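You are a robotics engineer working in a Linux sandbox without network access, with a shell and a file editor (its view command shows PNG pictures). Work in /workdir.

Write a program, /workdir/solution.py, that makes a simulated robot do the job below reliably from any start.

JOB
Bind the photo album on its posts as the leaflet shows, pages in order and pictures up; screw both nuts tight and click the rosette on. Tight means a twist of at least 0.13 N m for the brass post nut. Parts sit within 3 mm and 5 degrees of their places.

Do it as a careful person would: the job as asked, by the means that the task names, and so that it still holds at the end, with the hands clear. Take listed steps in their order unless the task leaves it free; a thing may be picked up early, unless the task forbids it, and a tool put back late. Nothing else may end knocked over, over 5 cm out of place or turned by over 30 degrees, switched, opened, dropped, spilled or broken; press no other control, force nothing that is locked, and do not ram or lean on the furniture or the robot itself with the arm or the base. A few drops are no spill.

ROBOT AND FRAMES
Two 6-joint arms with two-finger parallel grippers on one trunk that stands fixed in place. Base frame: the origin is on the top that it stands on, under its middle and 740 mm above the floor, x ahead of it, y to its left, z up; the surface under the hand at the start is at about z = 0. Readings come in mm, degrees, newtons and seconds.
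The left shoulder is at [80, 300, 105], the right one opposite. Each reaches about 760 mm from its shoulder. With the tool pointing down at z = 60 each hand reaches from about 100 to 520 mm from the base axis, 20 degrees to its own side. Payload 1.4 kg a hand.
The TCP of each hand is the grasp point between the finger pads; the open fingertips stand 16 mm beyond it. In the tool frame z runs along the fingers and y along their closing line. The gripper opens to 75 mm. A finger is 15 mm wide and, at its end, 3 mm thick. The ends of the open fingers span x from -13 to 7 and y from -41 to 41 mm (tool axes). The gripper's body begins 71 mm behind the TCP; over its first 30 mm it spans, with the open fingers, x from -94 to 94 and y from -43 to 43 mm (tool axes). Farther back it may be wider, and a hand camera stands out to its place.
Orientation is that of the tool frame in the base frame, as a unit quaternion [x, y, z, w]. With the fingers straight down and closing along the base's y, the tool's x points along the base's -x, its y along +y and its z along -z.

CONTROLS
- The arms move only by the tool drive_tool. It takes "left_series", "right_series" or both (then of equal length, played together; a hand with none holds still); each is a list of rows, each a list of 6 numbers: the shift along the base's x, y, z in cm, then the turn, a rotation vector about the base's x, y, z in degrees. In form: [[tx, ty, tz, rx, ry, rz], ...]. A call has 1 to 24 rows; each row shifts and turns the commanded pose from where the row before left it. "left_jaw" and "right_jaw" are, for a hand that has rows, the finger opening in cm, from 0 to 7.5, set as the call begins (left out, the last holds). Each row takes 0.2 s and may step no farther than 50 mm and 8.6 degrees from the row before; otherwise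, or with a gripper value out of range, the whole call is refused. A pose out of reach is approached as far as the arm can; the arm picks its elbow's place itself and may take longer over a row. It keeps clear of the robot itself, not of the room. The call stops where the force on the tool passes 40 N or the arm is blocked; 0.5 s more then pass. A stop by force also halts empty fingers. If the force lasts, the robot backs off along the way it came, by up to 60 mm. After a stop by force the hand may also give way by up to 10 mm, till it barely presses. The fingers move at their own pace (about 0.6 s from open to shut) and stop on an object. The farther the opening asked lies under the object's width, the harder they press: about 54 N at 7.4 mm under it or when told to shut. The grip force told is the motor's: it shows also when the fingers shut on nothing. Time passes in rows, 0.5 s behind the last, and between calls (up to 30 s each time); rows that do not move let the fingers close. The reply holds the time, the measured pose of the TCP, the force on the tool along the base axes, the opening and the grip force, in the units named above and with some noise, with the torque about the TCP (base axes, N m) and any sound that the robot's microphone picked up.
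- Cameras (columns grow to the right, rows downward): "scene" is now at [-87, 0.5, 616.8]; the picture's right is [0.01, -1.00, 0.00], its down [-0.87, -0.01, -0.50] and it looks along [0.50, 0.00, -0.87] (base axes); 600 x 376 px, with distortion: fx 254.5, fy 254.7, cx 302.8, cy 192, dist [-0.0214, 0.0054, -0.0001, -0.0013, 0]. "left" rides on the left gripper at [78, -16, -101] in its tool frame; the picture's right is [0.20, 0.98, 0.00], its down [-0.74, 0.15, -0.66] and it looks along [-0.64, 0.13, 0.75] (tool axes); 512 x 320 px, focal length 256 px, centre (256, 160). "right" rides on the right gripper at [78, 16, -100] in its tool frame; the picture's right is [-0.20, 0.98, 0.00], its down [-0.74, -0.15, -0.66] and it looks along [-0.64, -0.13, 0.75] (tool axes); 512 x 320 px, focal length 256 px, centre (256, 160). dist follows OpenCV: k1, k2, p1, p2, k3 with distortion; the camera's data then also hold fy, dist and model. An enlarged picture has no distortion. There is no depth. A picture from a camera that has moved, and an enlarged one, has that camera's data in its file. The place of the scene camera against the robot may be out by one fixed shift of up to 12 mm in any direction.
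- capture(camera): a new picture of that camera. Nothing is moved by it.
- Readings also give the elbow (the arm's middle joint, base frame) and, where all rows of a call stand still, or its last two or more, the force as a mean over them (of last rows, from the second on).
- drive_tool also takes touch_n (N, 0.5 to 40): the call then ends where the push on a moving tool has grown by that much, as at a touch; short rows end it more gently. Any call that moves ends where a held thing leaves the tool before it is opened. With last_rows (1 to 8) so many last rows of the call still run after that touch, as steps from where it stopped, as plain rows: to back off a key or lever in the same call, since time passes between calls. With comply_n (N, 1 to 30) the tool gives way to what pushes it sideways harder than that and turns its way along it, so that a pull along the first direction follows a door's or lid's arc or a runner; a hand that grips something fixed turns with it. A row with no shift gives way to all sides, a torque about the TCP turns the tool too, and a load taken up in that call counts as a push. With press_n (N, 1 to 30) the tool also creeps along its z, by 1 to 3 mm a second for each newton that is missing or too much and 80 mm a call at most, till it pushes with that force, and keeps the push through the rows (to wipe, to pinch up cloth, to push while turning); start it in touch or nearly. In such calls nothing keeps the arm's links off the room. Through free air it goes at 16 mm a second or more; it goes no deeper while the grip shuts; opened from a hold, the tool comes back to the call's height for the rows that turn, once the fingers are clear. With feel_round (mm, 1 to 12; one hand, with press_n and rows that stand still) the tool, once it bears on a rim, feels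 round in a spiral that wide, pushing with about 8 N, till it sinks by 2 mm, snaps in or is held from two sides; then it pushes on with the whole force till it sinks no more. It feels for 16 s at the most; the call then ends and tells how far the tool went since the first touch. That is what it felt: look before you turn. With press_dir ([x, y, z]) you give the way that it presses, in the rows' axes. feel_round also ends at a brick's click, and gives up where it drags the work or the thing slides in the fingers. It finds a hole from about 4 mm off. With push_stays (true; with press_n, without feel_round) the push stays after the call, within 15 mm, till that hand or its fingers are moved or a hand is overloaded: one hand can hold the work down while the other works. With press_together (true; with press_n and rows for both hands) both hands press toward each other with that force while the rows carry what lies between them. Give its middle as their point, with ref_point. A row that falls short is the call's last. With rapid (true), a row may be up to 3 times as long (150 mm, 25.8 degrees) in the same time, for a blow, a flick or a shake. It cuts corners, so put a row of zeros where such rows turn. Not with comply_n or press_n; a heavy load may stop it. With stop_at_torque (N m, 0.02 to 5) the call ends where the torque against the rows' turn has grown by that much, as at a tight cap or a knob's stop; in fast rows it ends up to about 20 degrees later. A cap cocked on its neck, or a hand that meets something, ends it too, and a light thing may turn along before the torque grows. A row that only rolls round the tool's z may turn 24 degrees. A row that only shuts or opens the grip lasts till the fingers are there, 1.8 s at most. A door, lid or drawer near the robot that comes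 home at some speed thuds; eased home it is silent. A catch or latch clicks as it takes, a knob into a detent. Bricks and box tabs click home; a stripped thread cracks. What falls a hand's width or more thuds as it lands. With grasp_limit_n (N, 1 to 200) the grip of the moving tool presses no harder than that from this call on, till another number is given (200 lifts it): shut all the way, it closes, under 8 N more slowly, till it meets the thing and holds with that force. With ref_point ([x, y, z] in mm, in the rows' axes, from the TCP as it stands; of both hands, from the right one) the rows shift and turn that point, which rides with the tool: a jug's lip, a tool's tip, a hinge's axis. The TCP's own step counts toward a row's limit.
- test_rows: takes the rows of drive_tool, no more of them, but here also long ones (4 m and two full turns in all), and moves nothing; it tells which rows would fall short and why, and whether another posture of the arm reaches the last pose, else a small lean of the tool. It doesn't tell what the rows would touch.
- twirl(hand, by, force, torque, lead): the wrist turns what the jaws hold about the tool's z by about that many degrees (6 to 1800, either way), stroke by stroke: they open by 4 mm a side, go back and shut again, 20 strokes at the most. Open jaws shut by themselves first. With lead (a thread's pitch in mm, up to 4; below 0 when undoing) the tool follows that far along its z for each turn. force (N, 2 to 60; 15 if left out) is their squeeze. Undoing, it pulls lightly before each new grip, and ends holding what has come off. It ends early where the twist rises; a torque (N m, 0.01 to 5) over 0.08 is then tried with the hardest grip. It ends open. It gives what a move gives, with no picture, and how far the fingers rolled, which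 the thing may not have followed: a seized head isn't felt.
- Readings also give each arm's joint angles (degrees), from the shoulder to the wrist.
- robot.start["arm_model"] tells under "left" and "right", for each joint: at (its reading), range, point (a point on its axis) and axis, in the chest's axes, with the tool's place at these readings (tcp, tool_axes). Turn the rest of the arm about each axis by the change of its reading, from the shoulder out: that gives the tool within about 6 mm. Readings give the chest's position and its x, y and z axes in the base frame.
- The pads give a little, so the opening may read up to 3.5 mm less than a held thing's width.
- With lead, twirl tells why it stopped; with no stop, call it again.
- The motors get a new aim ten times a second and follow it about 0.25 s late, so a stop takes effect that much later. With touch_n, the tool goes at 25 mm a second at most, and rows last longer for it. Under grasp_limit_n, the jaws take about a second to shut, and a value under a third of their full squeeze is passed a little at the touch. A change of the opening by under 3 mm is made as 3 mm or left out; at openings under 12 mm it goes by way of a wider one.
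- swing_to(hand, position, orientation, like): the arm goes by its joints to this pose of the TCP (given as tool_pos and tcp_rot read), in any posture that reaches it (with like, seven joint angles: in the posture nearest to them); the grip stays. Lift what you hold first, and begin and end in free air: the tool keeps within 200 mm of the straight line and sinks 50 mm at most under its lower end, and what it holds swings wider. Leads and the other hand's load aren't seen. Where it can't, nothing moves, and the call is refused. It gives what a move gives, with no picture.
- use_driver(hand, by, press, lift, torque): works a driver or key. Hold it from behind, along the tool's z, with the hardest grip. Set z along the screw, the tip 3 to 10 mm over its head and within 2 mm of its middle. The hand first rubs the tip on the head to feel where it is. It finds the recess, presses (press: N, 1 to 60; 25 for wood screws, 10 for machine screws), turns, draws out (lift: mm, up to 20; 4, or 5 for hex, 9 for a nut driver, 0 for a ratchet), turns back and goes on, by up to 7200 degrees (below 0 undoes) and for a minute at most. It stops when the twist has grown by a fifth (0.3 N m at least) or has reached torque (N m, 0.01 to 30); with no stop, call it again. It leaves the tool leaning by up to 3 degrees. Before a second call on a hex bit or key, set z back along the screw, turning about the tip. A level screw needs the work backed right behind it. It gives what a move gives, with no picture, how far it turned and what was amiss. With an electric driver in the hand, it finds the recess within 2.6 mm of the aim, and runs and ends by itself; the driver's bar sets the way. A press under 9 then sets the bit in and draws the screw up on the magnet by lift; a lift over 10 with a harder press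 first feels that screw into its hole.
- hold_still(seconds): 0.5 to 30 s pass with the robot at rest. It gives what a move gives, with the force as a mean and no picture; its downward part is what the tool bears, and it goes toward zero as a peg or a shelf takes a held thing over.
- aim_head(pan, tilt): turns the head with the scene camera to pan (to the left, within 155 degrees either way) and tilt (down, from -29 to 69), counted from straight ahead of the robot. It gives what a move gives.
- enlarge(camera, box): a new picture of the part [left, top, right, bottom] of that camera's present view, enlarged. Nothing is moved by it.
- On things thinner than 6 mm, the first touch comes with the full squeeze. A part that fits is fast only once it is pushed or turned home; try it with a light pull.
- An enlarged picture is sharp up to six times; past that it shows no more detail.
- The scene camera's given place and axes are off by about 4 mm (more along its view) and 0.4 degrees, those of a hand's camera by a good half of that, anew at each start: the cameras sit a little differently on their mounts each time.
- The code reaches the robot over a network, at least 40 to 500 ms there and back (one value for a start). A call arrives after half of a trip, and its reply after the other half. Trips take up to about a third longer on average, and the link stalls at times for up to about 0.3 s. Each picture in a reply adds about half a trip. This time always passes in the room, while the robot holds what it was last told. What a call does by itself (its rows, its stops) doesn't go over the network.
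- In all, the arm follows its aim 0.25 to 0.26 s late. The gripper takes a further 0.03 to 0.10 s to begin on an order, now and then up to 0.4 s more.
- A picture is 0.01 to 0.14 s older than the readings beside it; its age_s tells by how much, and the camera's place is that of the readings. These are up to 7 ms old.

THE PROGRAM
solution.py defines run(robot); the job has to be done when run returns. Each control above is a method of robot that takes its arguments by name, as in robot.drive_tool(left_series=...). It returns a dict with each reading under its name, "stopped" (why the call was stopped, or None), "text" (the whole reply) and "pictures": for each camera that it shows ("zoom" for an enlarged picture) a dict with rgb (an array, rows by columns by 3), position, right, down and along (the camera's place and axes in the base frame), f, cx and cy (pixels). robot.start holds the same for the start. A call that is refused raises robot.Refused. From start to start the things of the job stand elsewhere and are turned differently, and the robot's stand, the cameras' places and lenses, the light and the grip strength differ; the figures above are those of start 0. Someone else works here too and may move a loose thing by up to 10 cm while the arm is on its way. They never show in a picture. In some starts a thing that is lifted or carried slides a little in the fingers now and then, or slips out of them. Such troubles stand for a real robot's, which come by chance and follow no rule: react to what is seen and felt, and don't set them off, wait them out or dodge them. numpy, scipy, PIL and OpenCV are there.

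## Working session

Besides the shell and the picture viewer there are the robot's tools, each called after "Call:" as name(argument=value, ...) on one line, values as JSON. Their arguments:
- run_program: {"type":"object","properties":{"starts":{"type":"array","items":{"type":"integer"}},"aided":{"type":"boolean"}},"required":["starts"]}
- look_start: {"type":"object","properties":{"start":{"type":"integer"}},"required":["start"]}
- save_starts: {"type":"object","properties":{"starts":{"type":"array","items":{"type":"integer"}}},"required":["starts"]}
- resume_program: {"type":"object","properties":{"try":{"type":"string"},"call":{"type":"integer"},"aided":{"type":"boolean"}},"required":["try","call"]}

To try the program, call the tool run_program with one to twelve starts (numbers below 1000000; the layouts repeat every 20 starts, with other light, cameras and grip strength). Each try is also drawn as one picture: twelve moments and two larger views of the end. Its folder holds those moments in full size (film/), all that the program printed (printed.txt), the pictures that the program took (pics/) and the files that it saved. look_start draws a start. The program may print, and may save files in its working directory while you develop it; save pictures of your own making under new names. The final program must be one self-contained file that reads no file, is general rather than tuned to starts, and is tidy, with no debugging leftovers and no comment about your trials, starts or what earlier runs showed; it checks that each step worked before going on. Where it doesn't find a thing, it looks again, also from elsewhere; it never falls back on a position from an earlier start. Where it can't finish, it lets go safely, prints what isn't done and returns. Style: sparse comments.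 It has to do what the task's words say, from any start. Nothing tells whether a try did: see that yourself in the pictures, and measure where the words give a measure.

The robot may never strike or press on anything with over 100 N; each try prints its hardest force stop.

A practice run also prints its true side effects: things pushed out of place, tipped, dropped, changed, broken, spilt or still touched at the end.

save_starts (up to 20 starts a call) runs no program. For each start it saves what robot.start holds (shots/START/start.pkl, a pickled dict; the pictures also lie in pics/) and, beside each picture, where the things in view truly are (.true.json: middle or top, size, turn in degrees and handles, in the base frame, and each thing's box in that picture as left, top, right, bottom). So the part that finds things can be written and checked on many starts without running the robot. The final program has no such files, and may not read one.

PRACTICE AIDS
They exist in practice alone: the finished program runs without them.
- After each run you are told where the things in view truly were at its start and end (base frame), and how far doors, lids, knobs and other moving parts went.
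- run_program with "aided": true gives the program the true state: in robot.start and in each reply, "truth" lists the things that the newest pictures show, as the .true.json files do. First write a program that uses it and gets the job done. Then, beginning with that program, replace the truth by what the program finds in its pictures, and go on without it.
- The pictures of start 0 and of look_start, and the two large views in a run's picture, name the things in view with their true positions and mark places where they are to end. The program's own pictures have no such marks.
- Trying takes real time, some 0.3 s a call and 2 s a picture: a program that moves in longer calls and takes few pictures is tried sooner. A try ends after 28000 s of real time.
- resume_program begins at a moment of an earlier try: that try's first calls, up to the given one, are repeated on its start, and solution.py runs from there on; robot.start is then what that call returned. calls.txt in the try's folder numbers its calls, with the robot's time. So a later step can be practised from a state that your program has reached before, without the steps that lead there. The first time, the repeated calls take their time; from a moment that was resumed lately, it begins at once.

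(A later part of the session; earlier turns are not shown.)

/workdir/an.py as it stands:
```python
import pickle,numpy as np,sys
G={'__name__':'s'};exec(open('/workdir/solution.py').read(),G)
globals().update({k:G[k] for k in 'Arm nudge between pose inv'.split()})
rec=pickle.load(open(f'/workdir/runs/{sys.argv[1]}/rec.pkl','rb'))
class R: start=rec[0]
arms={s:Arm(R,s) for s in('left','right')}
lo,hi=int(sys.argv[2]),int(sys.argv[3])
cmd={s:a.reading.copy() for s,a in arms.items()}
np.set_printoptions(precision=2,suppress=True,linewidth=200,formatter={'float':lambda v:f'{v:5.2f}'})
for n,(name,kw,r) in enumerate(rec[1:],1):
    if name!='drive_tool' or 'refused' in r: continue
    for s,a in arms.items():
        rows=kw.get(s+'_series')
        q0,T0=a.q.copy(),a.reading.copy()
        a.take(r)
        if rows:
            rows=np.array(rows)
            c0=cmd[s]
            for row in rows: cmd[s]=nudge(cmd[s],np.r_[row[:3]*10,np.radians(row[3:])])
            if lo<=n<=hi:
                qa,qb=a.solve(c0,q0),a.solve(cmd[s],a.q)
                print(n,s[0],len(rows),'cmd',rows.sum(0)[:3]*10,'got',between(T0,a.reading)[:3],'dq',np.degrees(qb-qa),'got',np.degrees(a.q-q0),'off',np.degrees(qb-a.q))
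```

Call:
run_program(starts=[140,143,146,148,149,150,153,154,155,156,158,159], aided=false)

```text
start 140: the program ran to its end; ended at 1092 s after 910 calls; force stops 0; side effects: none; picture: runs/057_start140/film.png
truly, at the start (base frame, mm): blue album page middle [341.0, 282.0, 23.0], turned -90.0 degrees; brown spacer strip middle [255.0, -108.0, 21.0], turned -90.0 degrees; yellow album page middle [515.0, -108.0, 23.0], turned -90.0 degrees; brown spacer strip middle [305.0, -108.0, 21.0], turned -90.0 degrees; pink album page middle [515.0, 282.0, 23.0], turned -90.0 degrees; brown spacer strip middle [355.0, -108.0, 21.0], turned -90.0 degrees; green album page middle [254.0, 282.0, 23.0], turned -90.0 degrees; brown spacer strip middle [455.0, 87.0, 21.0], turned -90.0 degrees; orange album page middle [428.0, -108.0, 23.0], turned -90.0 degrees; brown spacer strip middle [505.0, 87.0, 21.0], turned -90.0 degrees; teal front cover middle [428.0, 282.0, 24.0], turned -90.0 degrees; brass post nut middle [187.0, 244.0, 10.0], turned -90.0 degrees; brass post nut middle [143.0, 143.0, 7.0], turned 139.0 degrees; red rosette stud middle [239.0, 66.0, 15.0], turned -153.0 degrees; letter e block middle [418.0, -282.0, 21.0], turned -93.0 degrees; heart block middle [344.0, -282.0, 21.0], turned -89.0 degrees
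truly, at the end (base frame, mm): blue album page middle [350.0, 88.0, 17.0], turned -90.0 degrees; yellow album page middle [350.0, 88.0, 24.0], turned -90.0 degrees; pink album page middle [349.0, 89.0, 31.0], turned -90.0 degrees; green album page middle [349.0, 88.0, 38.0], turned -90.0 degrees; brown spacer strip middle [369.0, 88.0, 40.0], turned -90.0 degrees; orange album page middle [349.0, 88.0, 45.0], turned -90.0 degrees; brown spacer strip middle [369.0, 88.0, 47.0], turned -90.0 degrees; teal front cover middle [350.0, 88.0, 54.0], turned -89.0 degrees; brass post nut middle [370.0, 138.0, 61.0], turned -159.0 degrees; brass post nut middle [370.0, 38.0, 61.0], turned 29.0 degrees; red rosette stud middle [342.0, 88.0, 60.0], turned 45.0 degrees; letter o block middle [270.0, -357.0, 21.0], turned -96.0 degrees; red ribbon spool middle [254.0, 439.0, 32.0], turned 0.0 degrees; letter t block middle [344.0, -357.0, 21.0], turned -87.0 degrees; letter k block middle [270.0, -282.0, 21.0], turned -85.0 degrees; pink ribbon spool middle [254.0, 495.0, 32.0], turned 0.0 degrees
The album is bound.

start 143: the program ran to its end; ended at 1274 s after 961 calls; force stops 0; side effects: none; picture: runs/057_start143/film.png
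truly, at the start (base frame, mm): blue album page middle [341.0, 282.0, 23.0], turned -90.0 degrees; brown spacer strip middle [255.0, -108.0, 21.0], turned -90.0 degrees; yellow album page middle [515.0, -108.0, 23.0], turned -90.0 degrees; brown spacer strip middle [305.0, -108.0, 21.0], turned -90.0 degrees; pink album page middle [515.0, 282.0, 23.0], turned -90.0 degrees; brown spacer strip middle [355.0, -108.0, 21.0], turned -90.0 degrees; green album page middle [254.0, 282.0, 23.0], turned -90.0 degrees; brown spacer strip middle [455.0, 87.0, 21.0], turned -90.0 degrees; orange album page middle [428.0, -108.0, 23.0], turned -90.0 degrees; brown spacer strip middle [505.0, 87.0, 21.0], turned -90.0 degrees; teal front cover middle [428.0, 282.0, 24.0], turned -90.0 degrees; brass post nut middle [217.0, 35.0, 16.0], turned -146.0 degrees; brass post nut middle [218.0, -8.0, 16.0], turned 121.0 degrees; red rosette stud middle [132.0, 161.0, 6.0], turned 73.0 degrees; letter e block middle [418.0, -282.0, 21.0], turned -93.0 degrees; heart block middle [344.0, -282.0, 21.0], turned -89.0 degrees
truly, at the end (base frame, mm): blue album page middle [350.0, 88.0, 17.0], turned -91.0 degrees; yellow album page middle [350.0, 88.0, 24.0], turned -91.0 degrees; pink album page middle [350.0, 89.0, 31.0], turned -91.0 degrees; green album page middle [350.0, 88.0, 38.0], turned -91.0 degrees; brown spacer strip middle [370.0, 88.0, 40.0], turned -91.0 degrees; orange album page middle [350.0, 88.0, 45.0], turned -91.0 degrees; brown spacer strip middle [370.0, 88.0, 47.0], turned -91.0 degrees; teal front cover middle [350.0, 88.0, 54.0], turned -91.0 degrees; brass post nut middle [370.0, 38.0, 61.0], turned 10.0 degrees; brass post nut middle [371.0, 138.0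, 61.0], turned 126.0 degrees; red rosette stud middle [342.0, 88.0, 60.0], turned 9.0 degrees; letter o block middle [270.0, -357.0, 21.0], turned -96.0 degrees; red ribbon spool middle [254.0, 439.0, 32.0], turned 0.0 degrees; letter t block middle [344.0, -357.0, 21.0], turned -87.0 degrees; letter k block middle [270.0, -282.0, 21.0], turned -85.0 degrees; pink ribbon spool middle [254.0, 495.0, 32.0], turned 0.0 degrees
The album is bound.

start 146: the program ran to its end; ended at 1126 s after 925 calls; force stops 0; side effects: none; picture: runs/057_start146/film.png
truly, at the start (base frame, mm): blue album page middle [341.0, 382.0, 23.0], turned -90.0 degrees; brown spacer strip middle [255.0, -8.0, 21.0], turned -90.0 degrees; yellow album page middle [515.0, -8.0, 23.0], turned -90.0 degrees; brown spacer strip middle [305.0, -8.0, 21.0], turned -90.0 degrees; pink album page middle [515.0, 382.0, 23.0], turned -90.0 degrees; brown spacer strip middle [355.0, -8.0, 21.0], turned -90.0 degrees; green album page middle [254.0, 382.0, 23.0], turned -90.0 degrees; brown spacer strip middle [455.0, 187.0, 21.0], turned -90.0 degrees; orange album page middle [428.0, -8.0, 23.0], turned -90.0 degrees; brown spacer strip middle [505.0, 187.0, 21.0], turned -90.0 degrees; teal front cover middle [428.0, 382.0, 24.0], turned -90.0 degrees; brass post nut middle [91.0, 82.0, 7.0], turned 12.0 degrees; brass post nut middle [239.0, 256.0, 16.0], turned 104.0 degrees; red rosette stud middle [175.0, 58.0, 6.0], turned 102.0 degrees; letter w block middle [418.0, -257.0, 21.0], turned -91.0 degrees; letter t block middle [344.0, -257.0, 21.0], turned -87.0 degrees
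truly, at the end (base frame, mm): blue album page middle [349.0, 188.0, 17.0], turned -91.0 degrees; yellow album page middle [351.0, 188.0, 24.0], turned -91.0 degrees; pink album page middle [350.0, 188.0, 31.0], turned -91.0 degrees; green album page middle [350.0, 188.0, 38.0], turned -90.0 degrees; brown spacer strip middle [370.0, 188.0, 40.0], turned -90.0 degrees; orange album page middle [350.0, 189.0, 45.0], turned -90.0 degrees; brown spacer strip middle [370.0, 188.0, 47.0], turned -90.0 degrees; teal front cover middle [350.0, 188.0, 54.0], turned -90.0 degrees; brass post nut middle [370.0, 138.0, 61.0], turned -85.0 degrees; brass post nut middle [371.0, 238.0, 61.0], turned -42.0 degrees; red rosette stud middle [342.0, 188.0, 60.0], turned 165.0 degrees; iron chase middle [350.0, -417.0, 17.0], turned -90.0 degrees; letter o block middle [270.0, -257.0, 21.0], turned -96.0 degrees; letter t block middle [344.0, -257.0, 21.0], turned -87.0 degrees; green project board middle [380.0, -417.0, 9.0], turned -90.0 degrees; red ribbon spool middle [254.0, 539.0, 32.0], turned 0.0 degrees
Trouble with the pink part: the pink part is not seen in the fingers.
Trouble with the pink part: the pink part is not seen in the fingers.
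The album is bound.

start 148: the program ran to its end; ended at 1343 s after 874 calls; force stops 0; side effects: none; picture: runs/057_start148/film.png
truly, at the start (base frame, mm): blue album page middle [291.0, 332.0, 23.0], turned -90.0 degrees; brown spacer strip middle [205.0, -58.0, 21.0], turned -90.0 degrees; yellow album page middle [465.0, -58.0, 23.0], turned -90.0 degrees; brown spacer strip middle [255.0, -58.0, 21.0], turned -90.0 degrees; pink album page middle [465.0, 332.0, 23.0], turned -90.0 degrees; brown spacer strip middle [305.0, -58.0, 21.0], turned -90.0 degrees; green album page middle [204.0, 332.0, 23.0], turned -90.0 degrees; brown spacer strip middle [405.0, 137.0, 21.0], turned -90.0 degrees; orange album page middle [378.0, -58.0, 23.0], turned -90.0 degrees; brown spacer strip middle [455.0, 137.0, 21.0], turned -90.0 degrees; teal front cover middle [378.0, 332.0, 24.0], turned -90.0 degrees; brass post nut middle [235.0, 187.0, 16.0], turned 126.0 degrees; brass post nut middle [98.0, 20.0, 7.0], turned 13.0 degrees; red rosette stud middle [151.0, 46.0, 15.0], turned -76.0 degrees; letter w block middle [368.0, -307.0, 21.0], turned -91.0 degrees; letter n block middle [442.0, -307.0, 21.0], turned -95.0 degrees
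truly, at the end (base frame, mm): blue album page middle [300.0, 138.0, 17.0], turned -90.0 degrees; yellow album page middle [301.0, 138.0, 24.0], turned -90.0 degrees; pink album page middle [301.0, 139.0, 31.0], turned -90.0 degrees; green album page middle [301.0, 139.0, 38.0], turned -90.0 degrees; brown spacer strip middle [321.0, 138.0, 40.0], turned -90.0 degrees; orange album page middle [300.0, 138.0, 45.0], turned -90.0 degrees; brown spacer strip middle [320.0, 138.0, 47.0], turned -90.0 degrees; teal front cover middle [300.0, 138.0, 54.0], turned -90.0 degrees; brass post nut middle [320.0, 188.0, 61.0], turned -44.0 degrees; brass post nut middle [320.0, 88.0, 61.0], turned -164.0 degrees; red rosette stud middle [292.0, 138.0, 60.0], turned -16.0 degrees; letter t block middle [294.0, -307.0, 21.0], turned -87.0 degrees; letter o block middle [220.0, -307.0, 21.0], turned -96.0 degrees; iron chase middle [300.0, -467.0, 17.0], turned -90.0 degrees; letter w block middle [368.0, -307.0, 21.0], turned -91.0 degrees; red ribbon spool middle [204.0, 489.0, 32.0], turned 0.0 degrees
The album is bound.

start 149: the program ran to its end; ended at 1210 s after 909 calls; force stops 0; side effects: none; picture: runs/057_start149/film.png
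truly, at the start (base frame, mm): blue album page middle [291.0, 332.0, 23.0], turned -90.0 degrees; brown spacer strip middle [205.0, -58.0, 21.0], turned -90.0 degrees; yellow album page middle [465.0, -58.0, 23.0], turned -90.0 degrees; brown spacer strip middle [255.0, -58.0, 21.0], turned -90.0 degrees; pink album page middle [465.0, 332.0, 23.0], turned -90.0 degrees; brown spacer strip middle [305.0, -58.0, 21.0], turned -90.0 degrees; green album page middle [204.0, 332.0, 23.0], turned -90.0 degrees; brown spacer strip middle [405.0, 137.0, 21.0], turned -90.0 degrees; orange album page middle [378.0, -58.0, 23.0], turned -90.0 degrees; brown spacer strip middle [455.0, 137.0, 21.0], turned -90.0 degrees; teal front cover middle [378.0, 332.0, 24.0], turned -90.0 degrees; brass post nut middle [162.0, 134.0, 16.0], turned 23.0 degrees; brass post nut middle [231.0, 200.0, 16.0], turned -19.0 degrees; red rosette stud middle [365.0, 198.0, 15.0], turned 31.0 degrees; letter w block middle [368.0, -307.0, 21.0], turned -91.0 degrees; letter n block middle [442.0, -307.0, 21.0], turned -95.0 degrees
truly, at the end (base frame, mm): blue album page middle [300.0, 137.0, 17.0], turned -90.0 degrees; yellow album page middle [301.0, 137.0, 24.0], turned -90.0 degrees; pink album page middle [301.0, 137.0, 31.0], turned -90.0 degrees; green album page middle [300.0, 138.0, 38.0], turned -90.0 degrees; brown spacer strip middle [320.0, 138.0, 40.0], turned -90.0 degrees; orange album page middle [301.0, 138.0, 45.0], turned -90.0 degrees; brown spacer strip middle [320.0, 138.0, 47.0], turned -90.0 degrees; teal front cover middle [301.0, 137.0, 54.0], turned -90.0 degrees; brass post nut middle [320.0, 88.0, 61.0], turned -127.0 degrees; brass post nut middle [321.0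, 188.0, 61.0], turned -72.0 degrees; red rosette stud middle [293.0, 137.0, 60.0], turned -77.0 degrees; letter t block middle [294.0, -307.0, 21.0], turned -87.0 degrees; letter o block middle [220.0, -307.0, 21.0], turned -96.0 degrees; iron chase middle [300.0, -467.0, 17.0], turned -90.0 degrees; letter w block middle [368.0, -307.0, 21.0], turned -91.0 degrees; red ribbon spool middle [204.0, 489.0, 32.0], turned 0.0 degrees
The album is bound.

start 150: the program ran to its end; ended at 1279 s after 999 calls; force stops 0; side effects: none; picture: runs/057_start150/film.png
truly, at the start (base frame, mm): blue album page middle [341.0, 482.0, 23.0], turned -90.0 degrees; brown spacer strip middle [255.0, 92.0, 21.0], turned -90.0 degrees; yellow album page middle [515.0, 92.0, 23.0], turned -90.0 degrees; brown spacer strip middle [305.0, 92.0, 21.0], turned -90.0 degrees; pink album page middle [515.0, 482.0, 23.0], turned -90.0 degrees; brown spacer strip middle [355.0, 92.0, 21.0], turned -90.0 degrees; green album page middle [254.0, 482.0, 23.0], turned -90.0 degrees; brown spacer strip middle [455.0, 287.0, 21.0], turned -90.0 degrees; orange album page middle [428.0, 92.0, 23.0], turned -90.0 degrees; brown spacer strip middle [505.0, 287.0, 21.0], turned -90.0 degrees; teal front cover middle [428.0, 482.0, 24.0], turned -90.0 degrees; brass post nut middle [74.0, 446.0, 7.0], turned -21.0 degrees; brass post nut middle [298.0, 345.0, 16.0], turned -178.0 degrees; red rosette stud middle [291.0, 289.0, 15.0], turned 30.0 degrees; iron chase middle [350.0, -317.0, 17.0], turned -90.0 degrees; green project board middle [380.0, -317.0, 9.0], turned -90.0 degrees
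truly, at the end (base frame, mm): blue album page middle [349.0, 288.0, 17.0], turned -91.0 degrees; yellow album page middle [350.0, 288.0, 24.0], turned -91.0 degrees; pink album page middle [350.0, 288.0, 31.0], turned -91.0 degrees; green album page middle [350.0, 289.0, 38.0], turned -90.0 degrees; brown spacer strip middle [370.0, 288.0, 40.0], turned -90.0 degrees; orange album page middle [351.0, 288.0, 45.0], turned -90.0 degrees; brown spacer strip middle [371.0, 288.0, 47.0], turned -90.0 degrees; teal front cover middle [351.0, 289.0, 54.0], turned -90.0 degrees; brass post nut middle [370.0, 338.0, 61.0], turned 74.0 degrees; brass post nut middle [370.0, 238.0, 61.0], turned -3.0 degrees; red rosette stud middle [343.0, 289.0, 60.0], turned -78.0 degrees; iron chase middle [350.0, -317.0, 17.0], turned -90.0 degrees; teal back cover middle [350.0, 288.0, 37.0], turned -90.0 degrees; green project board middle [380.0, -317.0, 9.0], turned -90.0 degrees; grey project board middle [380.0, 287.0, 10.0], turned -90.0 degrees; wooden spacing bar middle [485.0, -317.0, 23.0], turned -90.0 degrees
Trouble with the first nut: the nut does not go on.
The album is bound.

start 153: the program ran to its end; ended at 1411 s after 1095 calls; force stops 0; side effects: none; picture: runs/057_start153/film.png
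truly, at the start (base frame, mm): blue album page middle [341.0, 282.0, 23.0], turned -90.0 degrees; brown spacer strip middle [255.0, -108.0, 21.0], turned -90.0 degrees; yellow album page middle [515.0, -108.0, 23.0], turned -90.0 degrees; brown spacer strip middle [305.0, -108.0, 21.0], turned -90.0 degrees; pink album page middle [515.0, 282.0, 23.0], turned -90.0 degrees; brown spacer strip middle [355.0, -108.0, 21.0], turned -90.0 degrees; green album page middle [254.0, 282.0, 23.0], turned -90.0 degrees; brown spacer strip middle [455.0, 87.0, 21.0], turned -90.0 degrees; orange album page middle [428.0, -108.0, 23.0], turned -90.0 degrees; brown spacer strip middle [505.0, 87.0, 21.0], turned -90.0 degrees; teal front cover middle [428.0, 282.0, 24.0], turned -90.0 degrees; brass post nut middle [272.0, 76.0, 16.0], turned 33.0 degrees; brass post nut middle [177.0, 243.0, 7.0], turned -30.0 degrees; red rosette stud middle [75.0, -105.0, 6.0], turned 173.0 degrees; letter e block middle [418.0, -282.0, 21.0], turned -93.0 degrees; heart block middle [344.0, -282.0, 21.0], turned -89.0 degrees
truly, at the end (base frame, mm): blue album page middle [350.0, 88.0, 17.0], turned -90.0 degrees; yellow album page middle [351.0, 88.0, 24.0], turned -90.0 degrees; pink album page middle [350.0, 87.0, 31.0], turned -90.0 degrees; green album page middle [350.0, 88.0, 38.0], turned -90.0 degrees; brown spacer strip middle [370.0, 88.0, 40.0], turned -90.0 degrees; orange album page middle [350.0, 88.0, 45.0], turned -90.0 degrees; brown spacer strip middle [370.0, 88.0, 47.0], turned -90.0 degrees; teal front cover middle [350.0, 87.0, 54.0], turned -90.0 degrees; brass post nut middle [371.0, 137.0, 61.0], turned 102.0 degrees; brass post nut middle [370.0, 37.0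, 61.0], turned 173.0 degrees; red rosette stud middle [342.0, 87.0, 60.0], turned 43.0 degrees; letter o block middle [270.0, -357.0, 21.0], turned -96.0 degrees; red ribbon spool middle [254.0, 439.0, 32.0], turned 0.0 degrees; letter t block middle [344.0, -357.0, 21.0], turned -87.0 degrees; letter k block middle [270.0, -282.0, 21.0], turned -85.0 degrees; pink ribbon spool middle [254.0, 495.0, 32.0], turned 0.0 degrees
Trouble with the pink part: the pink part sticks on the posts.
Trouble with the second nut: the fingers do not find the nut on its post.
The album is bound.

start 154: the program ran to its end; ended at 1020 s after 834 calls; force stops 0; side effects: none; picture: runs/057_start154/film.png
truly, at the start (base frame, mm): blue album page middle [341.0, 332.0, 23.0], turned -90.0 degrees; brown spacer strip middle [255.0, -58.0, 21.0], turned -90.0 degrees; yellow album page middle [515.0, -58.0, 23.0], turned -90.0 degrees; brown spacer strip middle [305.0, -58.0, 21.0], turned -90.0 degrees; pink album page middle [515.0, 332.0, 23.0], turned -90.0 degrees; brown spacer strip middle [355.0, -58.0, 21.0], turned -90.0 degrees; green album page middle [254.0, 332.0, 23.0], turned -90.0 degrees; brown spacer strip middle [455.0, 137.0, 21.0], turned -90.0 degrees; orange album page middle [428.0, -58.0, 23.0], turned -90.0 degrees; brown spacer strip middle [505.0, 137.0, 21.0], turned -90.0 degrees; teal front cover middle [428.0, 332.0, 24.0], turned -90.0 degrees; brass post nut middle [168.0, 292.0, 7.0], turned 41.0 degrees; brass post nut middle [250.0, 234.0, 16.0], turned -1.0 degrees; red rosette stud middle [115.0, 108.0, 6.0], turned 70.0 degrees; letter w block middle [418.0, -307.0, 21.0], turned -91.0 degrees; letter t block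 middle [344.0, -307.0, 21.0], turned -87.0 degrees
truly, at the end (base frame, mm): blue album page middle [350.0, 137.0, 17.0], turned -90.0 degrees; brown spacer strip middle [369.0, 137.0, 19.0], turned -90.0 degrees; yellow album page middle [349.0, 137.0, 24.0], turned -90.0 degrees; brown spacer strip middle [369.0, 136.0, 26.0], turned -90.0 degrees; pink album page middle [349.0, 137.0, 31.0], turned -90.0 degrees; brown spacer strip middle [369.0, 138.0, 33.0], turned -90.0 degrees; green album page middle [349.0, 137.0, 38.0], turned -90.0 degrees; brown spacer strip middle [370.0, 137.0, 40.0], turned -90.0 degrees; orange album page middle [349.0, 138.0, 45.0], turned -90.0 degrees; brown spacer strip middle [369.0, 137.0, 47.0], turned -90.0 degrees; teal front cover middle [350.0, 137.0, 54.0], turned -90.0 degrees; brass post nut middle [306.0, 68.0, 19.0], turned -165.0 degrees; brass post nut middle [369.0, 87.0, 61.0], turned -156.0 degrees; red rosette stud middle [115.0, 108.0, 6.0], turned 70.0 degrees; letter o block middle [270.0, -307.0, 21.0], turned -96.0 degrees; letter t block middle [344.0, -307.0, 21.0], turned -87.0 degrees
Trouble with the second nut: the nut cannot be gripped where it lies.
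Trouble with the second nut: the nut cannot be gripped where it lies.
Trouble with the second nut: the nut cannot be gripped where it lies.
Trouble with the second nut: the nut cannot be gripped where it lies.
Trouble with the second nut: the nut cannot be gripped where it lies.
Trouble with the second nut: the nut cannot be gripped where it lies.
Not done: the second nut, the rosette.

start 155: the program ran to its end; ended at 1139 s after 886 calls; force stops 0; side effects: none; picture: runs/057_start155/film.png
truly, at the start (base frame, mm): blue album page middle [341.0, 282.0, 23.0], turned -90.0 degrees; brown spacer strip middle [255.0, -108.0, 21.0], turned -90.0 degrees; yellow album page middle [515.0, -108.0, 23.0], turned -90.0 degrees; brown spacer strip middle [305.0, -108.0, 21.0], turned -90.0 degrees; pink album page middle [515.0, 282.0, 23.0], turned -90.0 degrees; brown spacer strip middle [355.0, -108.0, 21.0], turned -90.0 degrees; green album page middle [254.0, 282.0, 23.0], turned -90.0 degrees; brown spacer strip middle [455.0, 87.0, 21.0], turned -90.0 degrees; orange album page middle [428.0, -108.0, 23.0], turned -90.0 degrees; brown spacer strip middle [505.0, 87.0, 21.0], turned -90.0 degrees; teal front cover middle [428.0, 282.0, 24.0], turned -90.0 degrees; brass post nut middle [286.0, 99.0, 16.0], turned -144.0 degrees; brass post nut middle [175.0, 113.0, 7.0], turned 140.0 degrees; red rosette stud middle [85.0, -94.0, 6.0], turned 11.0 degrees; letter e block middle [418.0, -282.0, 21.0], turned -93.0 degrees; heart block middle [344.0, -282.0, 21.0], turned -89.0 degrees
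truly, at the end (base frame, mm): blue album page middle [350.0, 88.0, 17.0], turned -91.0 degrees; yellow album page middle [350.0, 88.0, 24.0], turned -90.0 degrees; pink album page middle [350.0, 88.0, 31.0], turned -90.0 degrees; green album page middle [349.0, 89.0, 38.0], turned -90.0 degrees; brown spacer strip middle [369.0, 88.0, 40.0], turned -90.0 degrees; orange album page middle [349.0, 88.0, 45.0], turned -90.0 degrees; brown spacer strip middle [369.0, 89.0, 47.0], turned -90.0 degrees; teal front cover middle [350.0, 88.0, 54.0], turned -90.0 degrees; brass post nut middle [370.0, 138.0, 61.0], turned -158.0 degrees; brass post nut middle [369.0, 38.0, 61.0], turned -3.0 degrees; red rosette stud middle [342.0, 88.0, 60.0], turned -106.0 degrees; letter o block middle [270.0, -357.0, 21.0], turned -96.0 degrees; red ribbon spool middle [254.0, 439.0, 32.0], turned 0.0 degrees; letter t block middle [344.0, -357.0, 21.0], turned -87.0 degrees; letter k block middle [270.0, -282.0, 21.0], turned -85.0 degrees; pink ribbon spool middle [254.0, 495.0, 32.0], turned 0.0 degrees
The album is bound.

start 156: the program ran to its end; ended at 1257 s after 958 calls; force stops 0; side effects: none; picture: runs/057_start156/film.png
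truly, at the start (base frame, mm): blue album page middle [341.0, 282.0, 23.0], turned -90.0 degrees; brown spacer strip middle [255.0, -108.0, 21.0], turned -90.0 degrees; yellow album page middle [515.0, -108.0, 23.0], turned -90.0 degrees; brown spacer strip middle [305.0, -108.0, 21.0], turned -90.0 degrees; pink album page middle [515.0, 282.0, 23.0], turned -90.0 degrees; brown spacer strip middle [355.0, -108.0, 21.0], turned -90.0 degrees; green album page middle [254.0, 282.0, 23.0], turned -90.0 degrees; brown spacer strip middle [455.0, 87.0, 21.0], turned -90.0 degrees; orange album page middle [428.0, -108.0, 23.0], turned -90.0 degrees; brown spacer strip middle [505.0, 87.0, 21.0], turned -90.0 degrees; teal front cover middle [428.0, 282.0, 24.0], turned -90.0 degrees; brass post nut middle [405.0, 99.0, 16.0], turned 71.0 degrees; brass post nut middle [201.0, 14.0, 16.0], turned 161.0 degrees; red rosette stud middle [82.0, 62.0, 6.0], turned -62.0 degrees; letter e block middle [418.0, -282.0, 21.0], turned -93.0 degrees; heart block middle [344.0, -282.0, 21.0], turned -89.0 degrees
truly, at the end (base frame, mm): blue album page middle [350.0, 88.0, 17.0], turned -91.0 degrees; yellow album page middle [350.0, 87.0, 24.0], turned -91.0 degrees; pink album page middle [350.0, 88.0, 31.0], turned -91.0 degrees; brown spacer strip middle [370.0, 87.0, 33.0], turned -91.0 degrees; green album page middle [350.0, 88.0, 38.0], turned -91.0 degrees; brown spacer strip middle [370.0, 88.0, 40.0], turned -91.0 degrees; orange album page middle [350.0, 88.0, 45.0], turned -90.0 degrees; brown spacer strip middle [370.0, 88.0, 47.0], turned -91.0 degrees; teal front cover middle [351.0, 88.0, 54.0], turned -91.0 degrees; brass post nut middle [370.0, 37.0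, 61.0], turned -113.0 degrees; brass post nut middle [371.0, 137.0, 61.0], turned 32.0 degrees; red rosette stud middle [343.0, 88.0, 60.0], turned -104.0 degrees; letter o block middle [270.0, -357.0, 21.0], turned -96.0 degrees; red ribbon spool middle [254.0, 439.0, 32.0], turned 0.0 degrees; letter t block middle [344.0, -357.0, 21.0], turned -87.0 degrees; letter k block middle [270.0, -282.0, 21.0], turned -85.0 degrees
The album is bound.

start 158: the program ran to its end; ended at 1172 s after 1083 calls; force stops 0; side effects: none; picture: runs/057_start158/film.png
truly, at the start (base frame, mm): blue album page middle [341.0, 382.0, 23.0], turned -90.0 degrees; brown spacer strip middle [255.0, -8.0, 21.0], turned -90.0 degrees; yellow album page middle [515.0, -8.0, 23.0], turned -90.0 degrees; brown spacer strip middle [305.0, -8.0, 21.0], turned -90.0 degrees; pink album page middle [515.0, 382.0, 23.0], turned -90.0 degrees; brown spacer strip middle [355.0, -8.0, 21.0], turned -90.0 degrees; green album page middle [254.0, 382.0, 23.0], turned -90.0 degrees; brown spacer strip middle [455.0, 187.0, 21.0], turned -90.0 degrees; orange album page middle [428.0, -8.0, 23.0], turned -90.0 degrees; brown spacer strip middle [505.0, 187.0, 21.0], turned -90.0 degrees; teal front cover middle [428.0, 382.0, 24.0], turned -90.0 degrees; brass post nut middle [150.0, 266.0, 7.0], turned -58.0 degrees; brass post nut middle [156.0, -12.0, 7.0], turned 51.0 degrees; letter w block middle [418.0, -257.0, 21.0], turned -91.0 degrees; letter t block middle [344.0, -257.0, 21.0], turned -87.0 degrees; letter n block middle [492.0, -257.0, 21.0], turned -95.0 degrees
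truly, at the end (base frame, mm): blue album page middle [351.0, 187.0, 17.0], turned -90.0 degrees; yellow album page middle [351.0, 188.0, 24.0], turned -90.0 degrees; pink album page middle [351.0, 187.0, 31.0], turned -91.0 degrees; green album page middle [351.0, 187.0, 38.0], turned -90.0 degrees; brown spacer strip middle [371.0, 187.0, 40.0], turned -90.0 degrees; orange album page middle [351.0, 187.0, 45.0], turned -90.0 degrees; brown spacer strip middle [371.0, 188.0, 47.0], turned -90.0 degrees; teal front cover middle [351.0, 188.0, 54.0], turned -90.0 degrees; brass post nut middle [371.0, 238.0, 61.0], turned 131.0 degrees; brass post nut middle [370.0, 138.0, 61.0], turned -135.0 degrees; red rosette stud middle [343.0, 188.0, 60.0], turned -134.0 degrees; iron chase middle [350.0, -417.0, 17.0], turned -90.0 degrees; letter o block middle [270.0, -257.0, 21.0], turned -96.0 degrees; green project board middle [380.0, -417.0, 9.0], turned -90.0 degrees; letter t block middle [344.0, -257.0, 21.0], turned -87.0 degrees; red ribbon spool middle [254.0, 539.0, 32.0], turned 0.0 degrees
The album is bound.

start 159: the program ran to its end; ended at 1071 s after 859 calls; force stops 0; side effects: none; picture: runs/057_start159/film.png
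truly, at the start (base frame, mm): blue album page middle [291.0, 332.0, 23.0], turned -90.0 degrees; brown spacer strip middle [205.0, -58.0, 21.0], turned -90.0 degrees; yellow album page middle [465.0, -58.0, 23.0], turned -90.0 degrees; brown spacer strip middle [255.0, -58.0, 21.0], turned -90.0 degrees; pink album page middle [465.0, 332.0, 23.0], turned -90.0 degrees; brown spacer strip middle [305.0, -58.0, 21.0], turned -90.0 degrees; green album page middle [204.0, 332.0, 23.0], turned -90.0 degrees; brown spacer strip middle [405.0, 137.0, 21.0], turned -90.0 degrees; orange album page middle [378.0, -58.0, 23.0], turned -90.0 degrees; brown spacer strip middle [455.0, 137.0, 21.0], turned -90.0 degrees; teal front cover middle [378.0, 332.0, 24.0], turned -90.0 degrees; brass post nut middle [244.0, 171.0, 16.0], turned -116.0 degrees; brass post nut middle [490.0, 120.0, 16.0], turned 123.0 degrees; red rosette stud middle [158.0, -92.0, 15.0], turned -63.0 degrees; letter w block middle [368.0, -307.0, 21.0], turned -91.0 degrees; letter n block middle [442.0, -307.0, 21.0], turned -95.0 degrees
truly, at the end (base frame, mm): blue album page middle [301.0, 137.0, 17.0], turned -90.0 degrees; yellow album page middle [300.0, 138.0, 24.0], turned -91.0 degrees; pink album page middle [301.0, 138.0, 31.0], turned -90.0 degrees; green album page middle [300.0, 138.0, 38.0], turned -90.0 degrees; brown spacer strip middle [320.0, 138.0, 40.0], turned -90.0 degrees; orange album page middle [300.0, 137.0, 45.0], turned -90.0 degrees; brown spacer strip middle [320.0, 138.0, 47.0], turned -90.0 degrees; teal front cover middle [301.0, 138.0, 54.0], turned -91.0 degrees; brass post nut middle [320.0, 88.0, 61.0], turned -121.0 degrees; brass post nut middle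 [321.0, 188.0, 61.0], turned 83.0 degrees; red rosette stud middle [293.0, 138.0, 60.0], turned -82.0 degrees; letter t block middle [294.0, -307.0, 21.0], turned -87.0 degrees; letter o block middle [220.0, -307.0, 21.0], turned -96.0 degrees; iron chase middle [300.0, -467.0, 17.0], turned -90.0 degrees; letter w block middle [368.0, -307.0, 21.0], turned -91.0 degrees; red ribbon spool middle [204.0, 489.0, 32.0], turned 0.0 degrees
Trouble with the rosette: the rosette part slipped out of the fingers.
The album is bound.
```

```bash
cd /workdir; cp solution.py /tmp/final_057.py; cp -r src /tmp/src_bak9; ls runs/057_start154 runs/057_start154/film; ls runs/057_start154/pics | wc -l; ls runs/057_start154/pics | tail -12; tail -5 runs/057_start154/calls.txt
```

```text
runs/057_start154:
calls.txt
film
film.png
pics
printed.txt
solution.py

runs/057_start154/film:
00_0s.png
01_32s.png
02_71s.png
03_124s.png
04_178s.png
05_250s.png
06_345s.png
07_481s.png
08_627s.png
09_777s.png
10_912s.png
11_1020s.png
660
873_zoom.json
873_zoom.png
874_zoom.json
874_zoom.png
876_zoom.json
876_zoom.png
881_zoom.json
881_zoom.png
882_zoom.json
882_zoom.png
884_zoom.json
884_zoom.png
830 1012.6 s hold_still
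831 1015.8 s drive_tool
832 1018.1 s drive_tool
833 1019.1 s hold_still
834 1020.2 s hold_still
```

View /workdir/runs/057_start154/film.png

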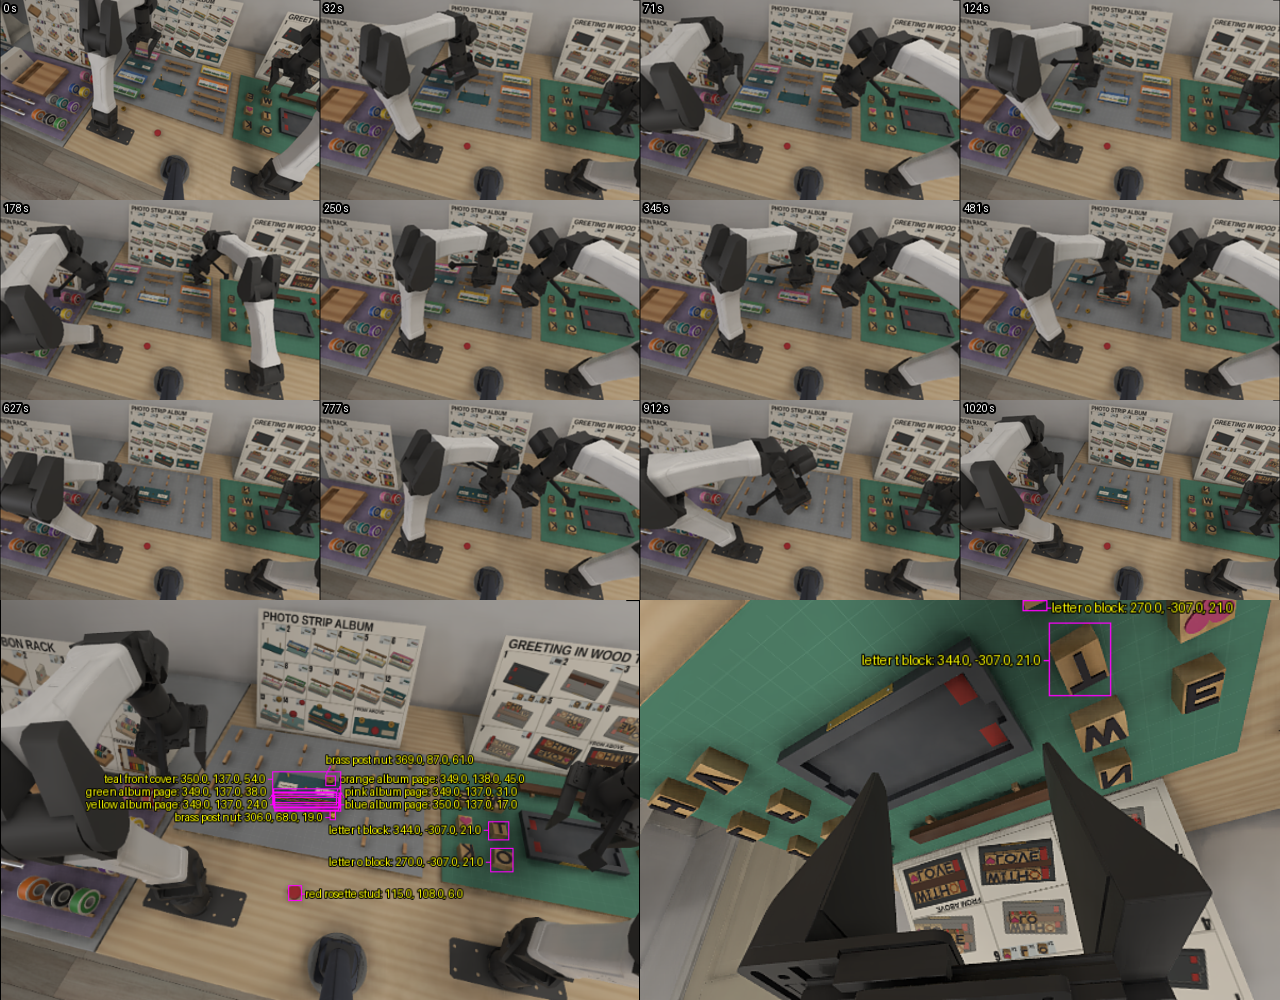

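```bash
cd /workdir; awk '$2>820' runs/057_start154/calls.txt | awk '{printf "%s:%s:%s ", $1,int($2),substr($4,1,4)}' | cut -c1-2600; echo; ls runs/057_start154/pics | grep png | tail -45 | tr '\n' ' '; cat mont.py
```

```text
729:821:driv 730:823:driv 731:826:driv 732:827:driv 733:830:driv 734:831:driv 735:833:driv 736:837:driv 737:838:driv 738:840:driv 739:842:driv 740:846:driv 741:848:driv 742:849:driv 743:849:enla 744:850:driv 745:851:driv 746:852:driv 747:857:driv 748:858:driv 749:859:driv 750:859:enla 751:860:driv 752:865:driv 753:867:driv 754:868:driv 755:868:enla 756:869:driv 757:870:driv 758:871:driv 759:873:driv 760:874:driv 761:874:enla 762:877:driv 763:879:driv 764:882:driv 765:882:enla 766:883:enla 767:885:test 768:886:test 769:886:test 770:886:test 771:887:test 772:887:test 773:887:test 774:887:test 775:888:test 776:888:test 777:889:test 778:890:test 779:895:driv 780:897:driv 781:897:enla 782:899:driv 783:899:enla 784:901:driv 785:902:driv 786:904:driv 787:906:driv 788:907:driv 789:912:driv 790:915:driv 791:915:enla 792:915:enla 793:920:driv 794:920:enla 795:925:hold 796:926:hold 797:929:driv 798:931:driv 799:934:driv 800:934:enla 801:942:hold 802:943:hold 803:946:driv 804:948:driv 805:951:driv 806:951:enla 807:959:hold 808:961:hold 809:964:driv 810:966:driv 811:969:driv 812:969:enla 813:979:hold 814:980:hold 815:983:driv 816:985:driv 817:985:enla 818:985:enla 819:990:driv 820:990:enla 821:995:hold 822:996:hold 823:999:driv 824:1001:driv 825:1001:enla 826:1002:enla 827:1006:driv 828:1006:enla 829:1011:hold 830:1012:hold 831:1015:driv 832:1018:driv 833:1019:hold 834:1020:hold 

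680_right.png 690_zoom.png 691_zoom.png 695_zoom.png 697_zoom.png 702_zoom.png 704_zoom.png 710_zoom.png 715_right.png 716_zoom.png 717_zoom.png 720_zoom.png 721_zoom.png 723_zoom.png 724_zoom.png 726_zoom.png 727_zoom.png 729_zoom.png 730_zoom.png 732_zoom.png 733_zoom.png 736_zoom.png 750_zoom.png 766_zoom.png 781_zoom.png 796_zoom.png 803_zoom.png 809_zoom.png 815_zoom.png 819_zoom.png 820_zoom.png 835_zoom.png 837_zoom.png 846_zoom.png 847_zoom.png 849_zoom.png 855_zoom.png 861_zoom.png 868_zoom.png 873_zoom.png 874_zoom.png 876_zoom.png 881_zoom.png 882_zoom.png 884_zoom.png import sys
from PIL import Image, ImageDraw
def mont(files,out,cols=3,scale=1.0):
    ims=[Image.open(f).convert('RGB') for f in files]
    w=int(max(i.width for i in ims)*scale);h=int(max(i.height for i in ims)*scale)
    W=Image.new('RGB',(w*cols,h*((len(ims)+cols-1)//cols)))
    for k,i in enumerate(ims):
        i=i.resize((int(i.width*scale),int(i.height*scale)),Image.LANCZOS)
        ImageDraw.Draw(i).text((3,3),files[k].split('/')[-1],fill=(255,255,0))
        W.paste(i,(w*(k%cols),h*(k//cols)))
    W.save(out)
if __name__=='__main__':
    mont(sys.argv[4:],sys.argv[1],int(sys.argv[2]),float(sys.argv[3]))
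```

```bash
cd /workdir/runs/057_start154/pics; python3 /workdir/mont.py /tmp/m.png 3 1.0 819_zoom.png 820_zoom.png 835_zoom.png 837_zoom.png 846_zoom.png 847_zoom.png 849_zoom.png 855_zoom.png 884_zoom.png
```

```text
(no output)
```

View /tmp/m.png

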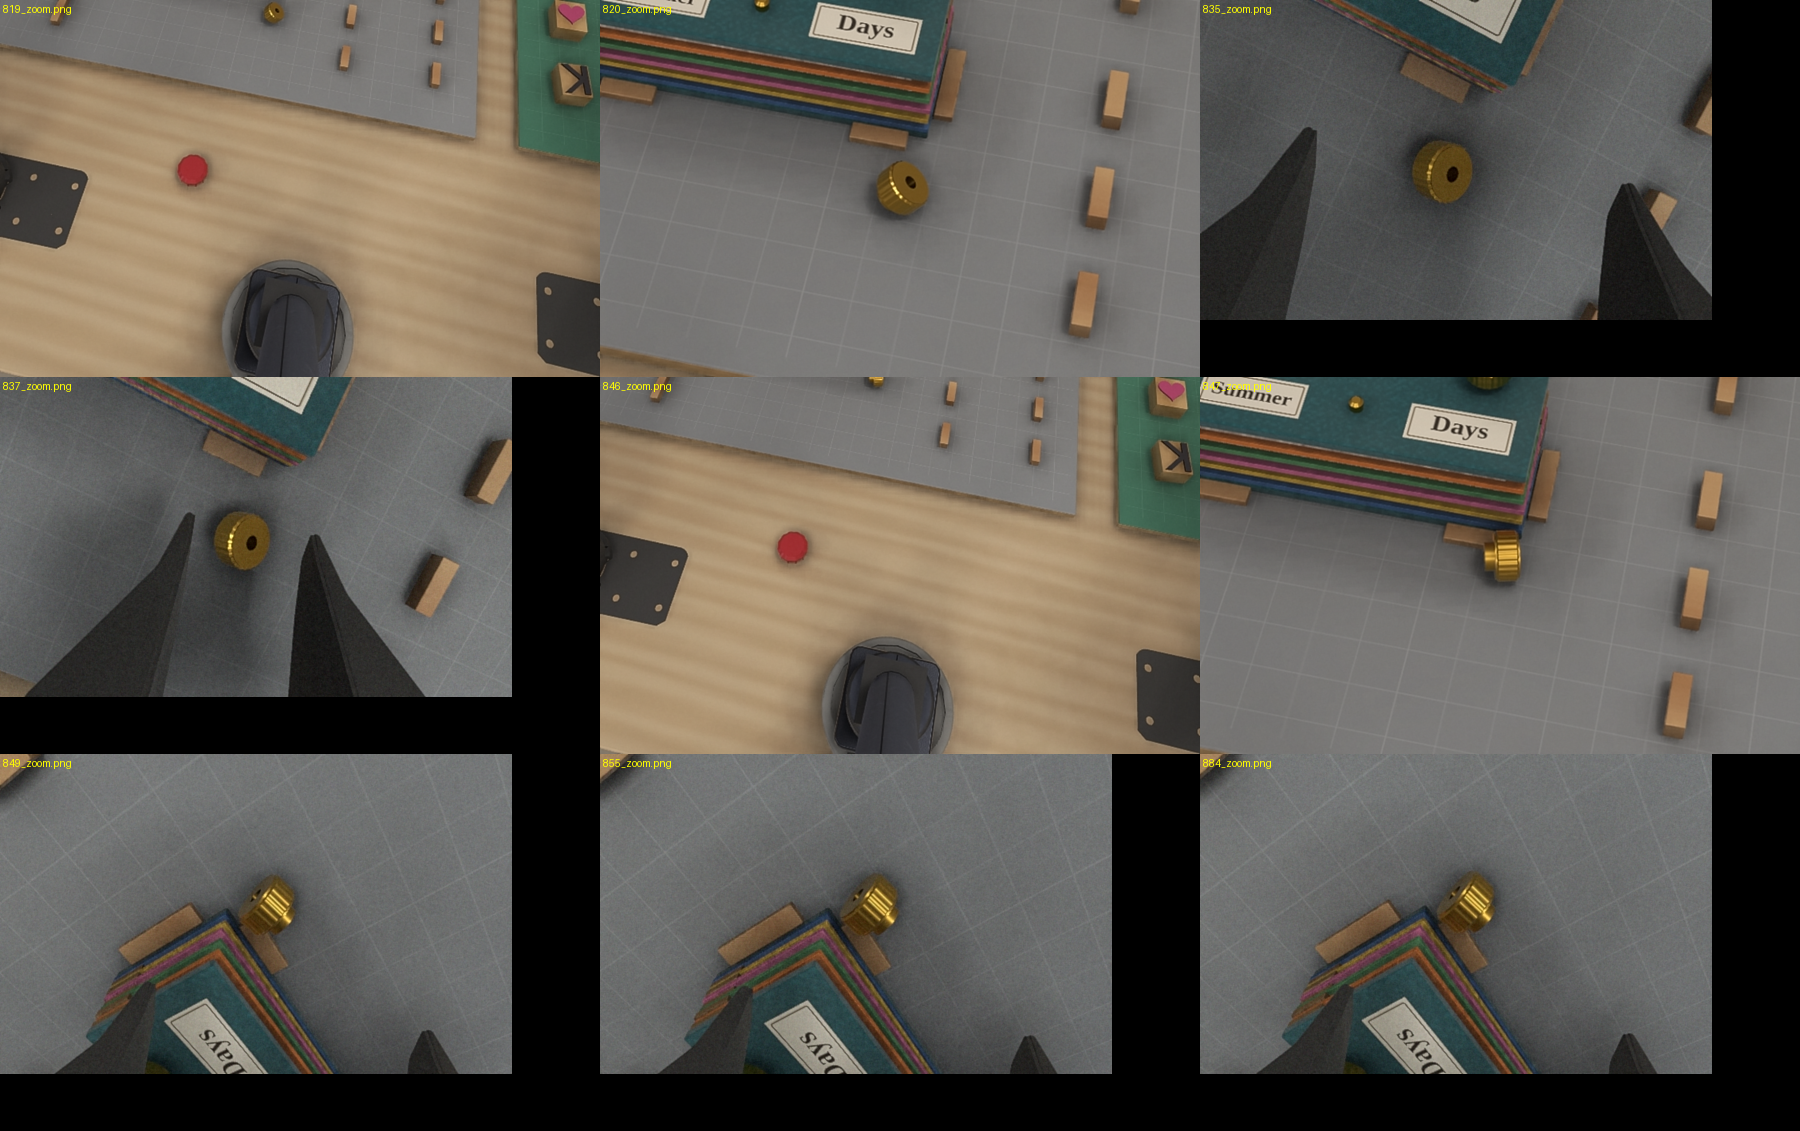

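```bash
cd /workdir; cat runs/057_start154/pics/837_zoom.json | tr -d ' \n'; echo; cat /tmp/cmp.py | head -40; ls /tmp/*.py /workdir/*.py
```

```text
{"position":[287.4,87.2,185.2],"right":[0.4451,-0.8809,0.161],"down":[-0.8876,-0.4102,0.2094],"along":[-0.1184,-0.2362,-0.9645],"f":445.0,"cx":247.3,"cy":205.2,"age_s":0.033}
from an import *
import io,contextlib
O={'__name__':'sol'};exec(compile(open('/tmp/sol_old.py').read(),'old','exec'),O)
from multiprocessing import Pool
def work(f):
    cv2.setNumThreads(1)
    run=f[8:-4]; _,Rn=pickle.load(open(f,'rb')); out=[]
    if run.endswith('94'): Rn=Rn[:16]
    for i,r in enumerate(Rn):
        c=middle(Thing(r['kind'],r['T'])); l=lean(r['T'])
        leans=((48,90) if r['kind']=='nut' else (90,))
        if min(abs(l-a) for a in (0,180,90,132)+leans)>1.5: leans=range(20,170,14)
        prev=[q for q in Rn[:i] if q['kind']==r['kind'] and np.linalg.norm(middle(Thing(q['kind'],q['T']))-c)<16][::-1][:r['nviews']-1][::-1]
        for chain in ([r],prev+[r])[:1+bool(prev)]:
            views=[unpack(q['view']) for q in chain]
            with contextlib.redirect_stdout(io.StringIO()):
                new=axis_of([Patch(v,r['kind'],c) for v in views],r['kind'],c,leans)
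                old=O['axis_of']([O['Patch'](v,r['kind'],c) for v in views],r['kind'],c,leans)
            out.append((run,r['view']['n'],r['kind'],len(chain),len(leans)>3,r['T'][:3,2],old,new,Patch(views[-1],r['kind'],c).rgb[35:146,35:146]))
    return out
if __name__=='__main__':
    res=sum(Pool(2).map(work,sorted(glob.glob('/tmp/hk/*.pkl')),1),[]); pickle.dump(res,open('/tmp/cmp.pkl','wb'))
    ch=[r for r in res if r[6]@r[7]<0.95]; print(len(res),len(ch)); ims=[]
    for i,r in enumerate(ch):
        print(i,r[0][-2:],r[1],r[2][:3],'views',r[3],'any'*r[4],'run',r[5].round(1),'old',r[6].round(1),'new',r[7].round(1))
        im=np.clip(r[8][...,::-1]*1.3,0,255).astype('u1').copy(); cv2.putText(im,str(i),(1,12),0,0.45,(255,255,255),1); ims.append(im)
    ims+=[ims[0]*0]*(-len(ims)%14); cv2.imwrite('/tmp/m.png',np.vstack([np.hstack(ims[k:k+14]) for k in range(0,len(ims),14)]))
/tmp/a.py
/tmp/an.py
/tmp/an2.py
/tmp/an3.py
/tmp/an4.py
/tmp/c.py
/tmp/c2.py
/tmp/c3.py
/tmp/c4.py
/tmp/c5.py
/tmp/cmp.py
/tmp/d.py
/tmp/ds.py
/tmp/ds2.py
/tmp/ds3.py
/tmp/e1.py
/tmp/e10.py
/tmp/e11.py
/tmp/e12.py
/tmp/e13.py
/tmp/e14.py
/tmp/e15.py
/tmp/e16.py
/tmp/e2.py
/tmp/e3.py
/tmp/e4.py
/tmp/e5.py
/tmp/e6.py
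/tmp/e7.py
/tmp/e8.py
/tmp/e9.py
/tmp/ed1.py
/tmp/ed2.py
/tmp/f.py
/tmp/final_057.py
/tmp/fs.py
/tmp/g.py
/tmp/g1.py
/tmp/g2.py
/tmp/g3.py
/tmp/g4.py
/tmp/g5.py
/tmp/h.py
/tmp/hang.py
/tmp/hd.py
/tmp/hd2.py
/tmp/hook.py
/tmp/hook2.py
/tmp/ld.py
/tmp/lint.py
/tmp/loc.py
/tmp/lock.py
/tmp/low.py
/tmp/mine.py
/tmp/o.py
/tmp/one.py
/tmp/pics.py
/tmp/rd.py
/tmp/same.py
/tmp/sh.py
/tmp/show.py
/tmp/sol_old.py
/tmp/st.py
/tmp/st2.py
/tmp/stops.py
/tmp/t.py
/tmp/t1.py
/tmp/tidy.py
/tmp/tl.py
/tmp/tr.py
/tmp/trk.py
/tmp/x.py
/workdir/an.py
/workdir/build.py
/workdir/exp_base.py
/workdir/kin.py
/workdir/lib.py
/workdir/mont.py
/workdir/replay.py
/workdir/shape_fit.py
/workdir/solution.py
/workdir/sub.py
/workdir/vis0.py
```

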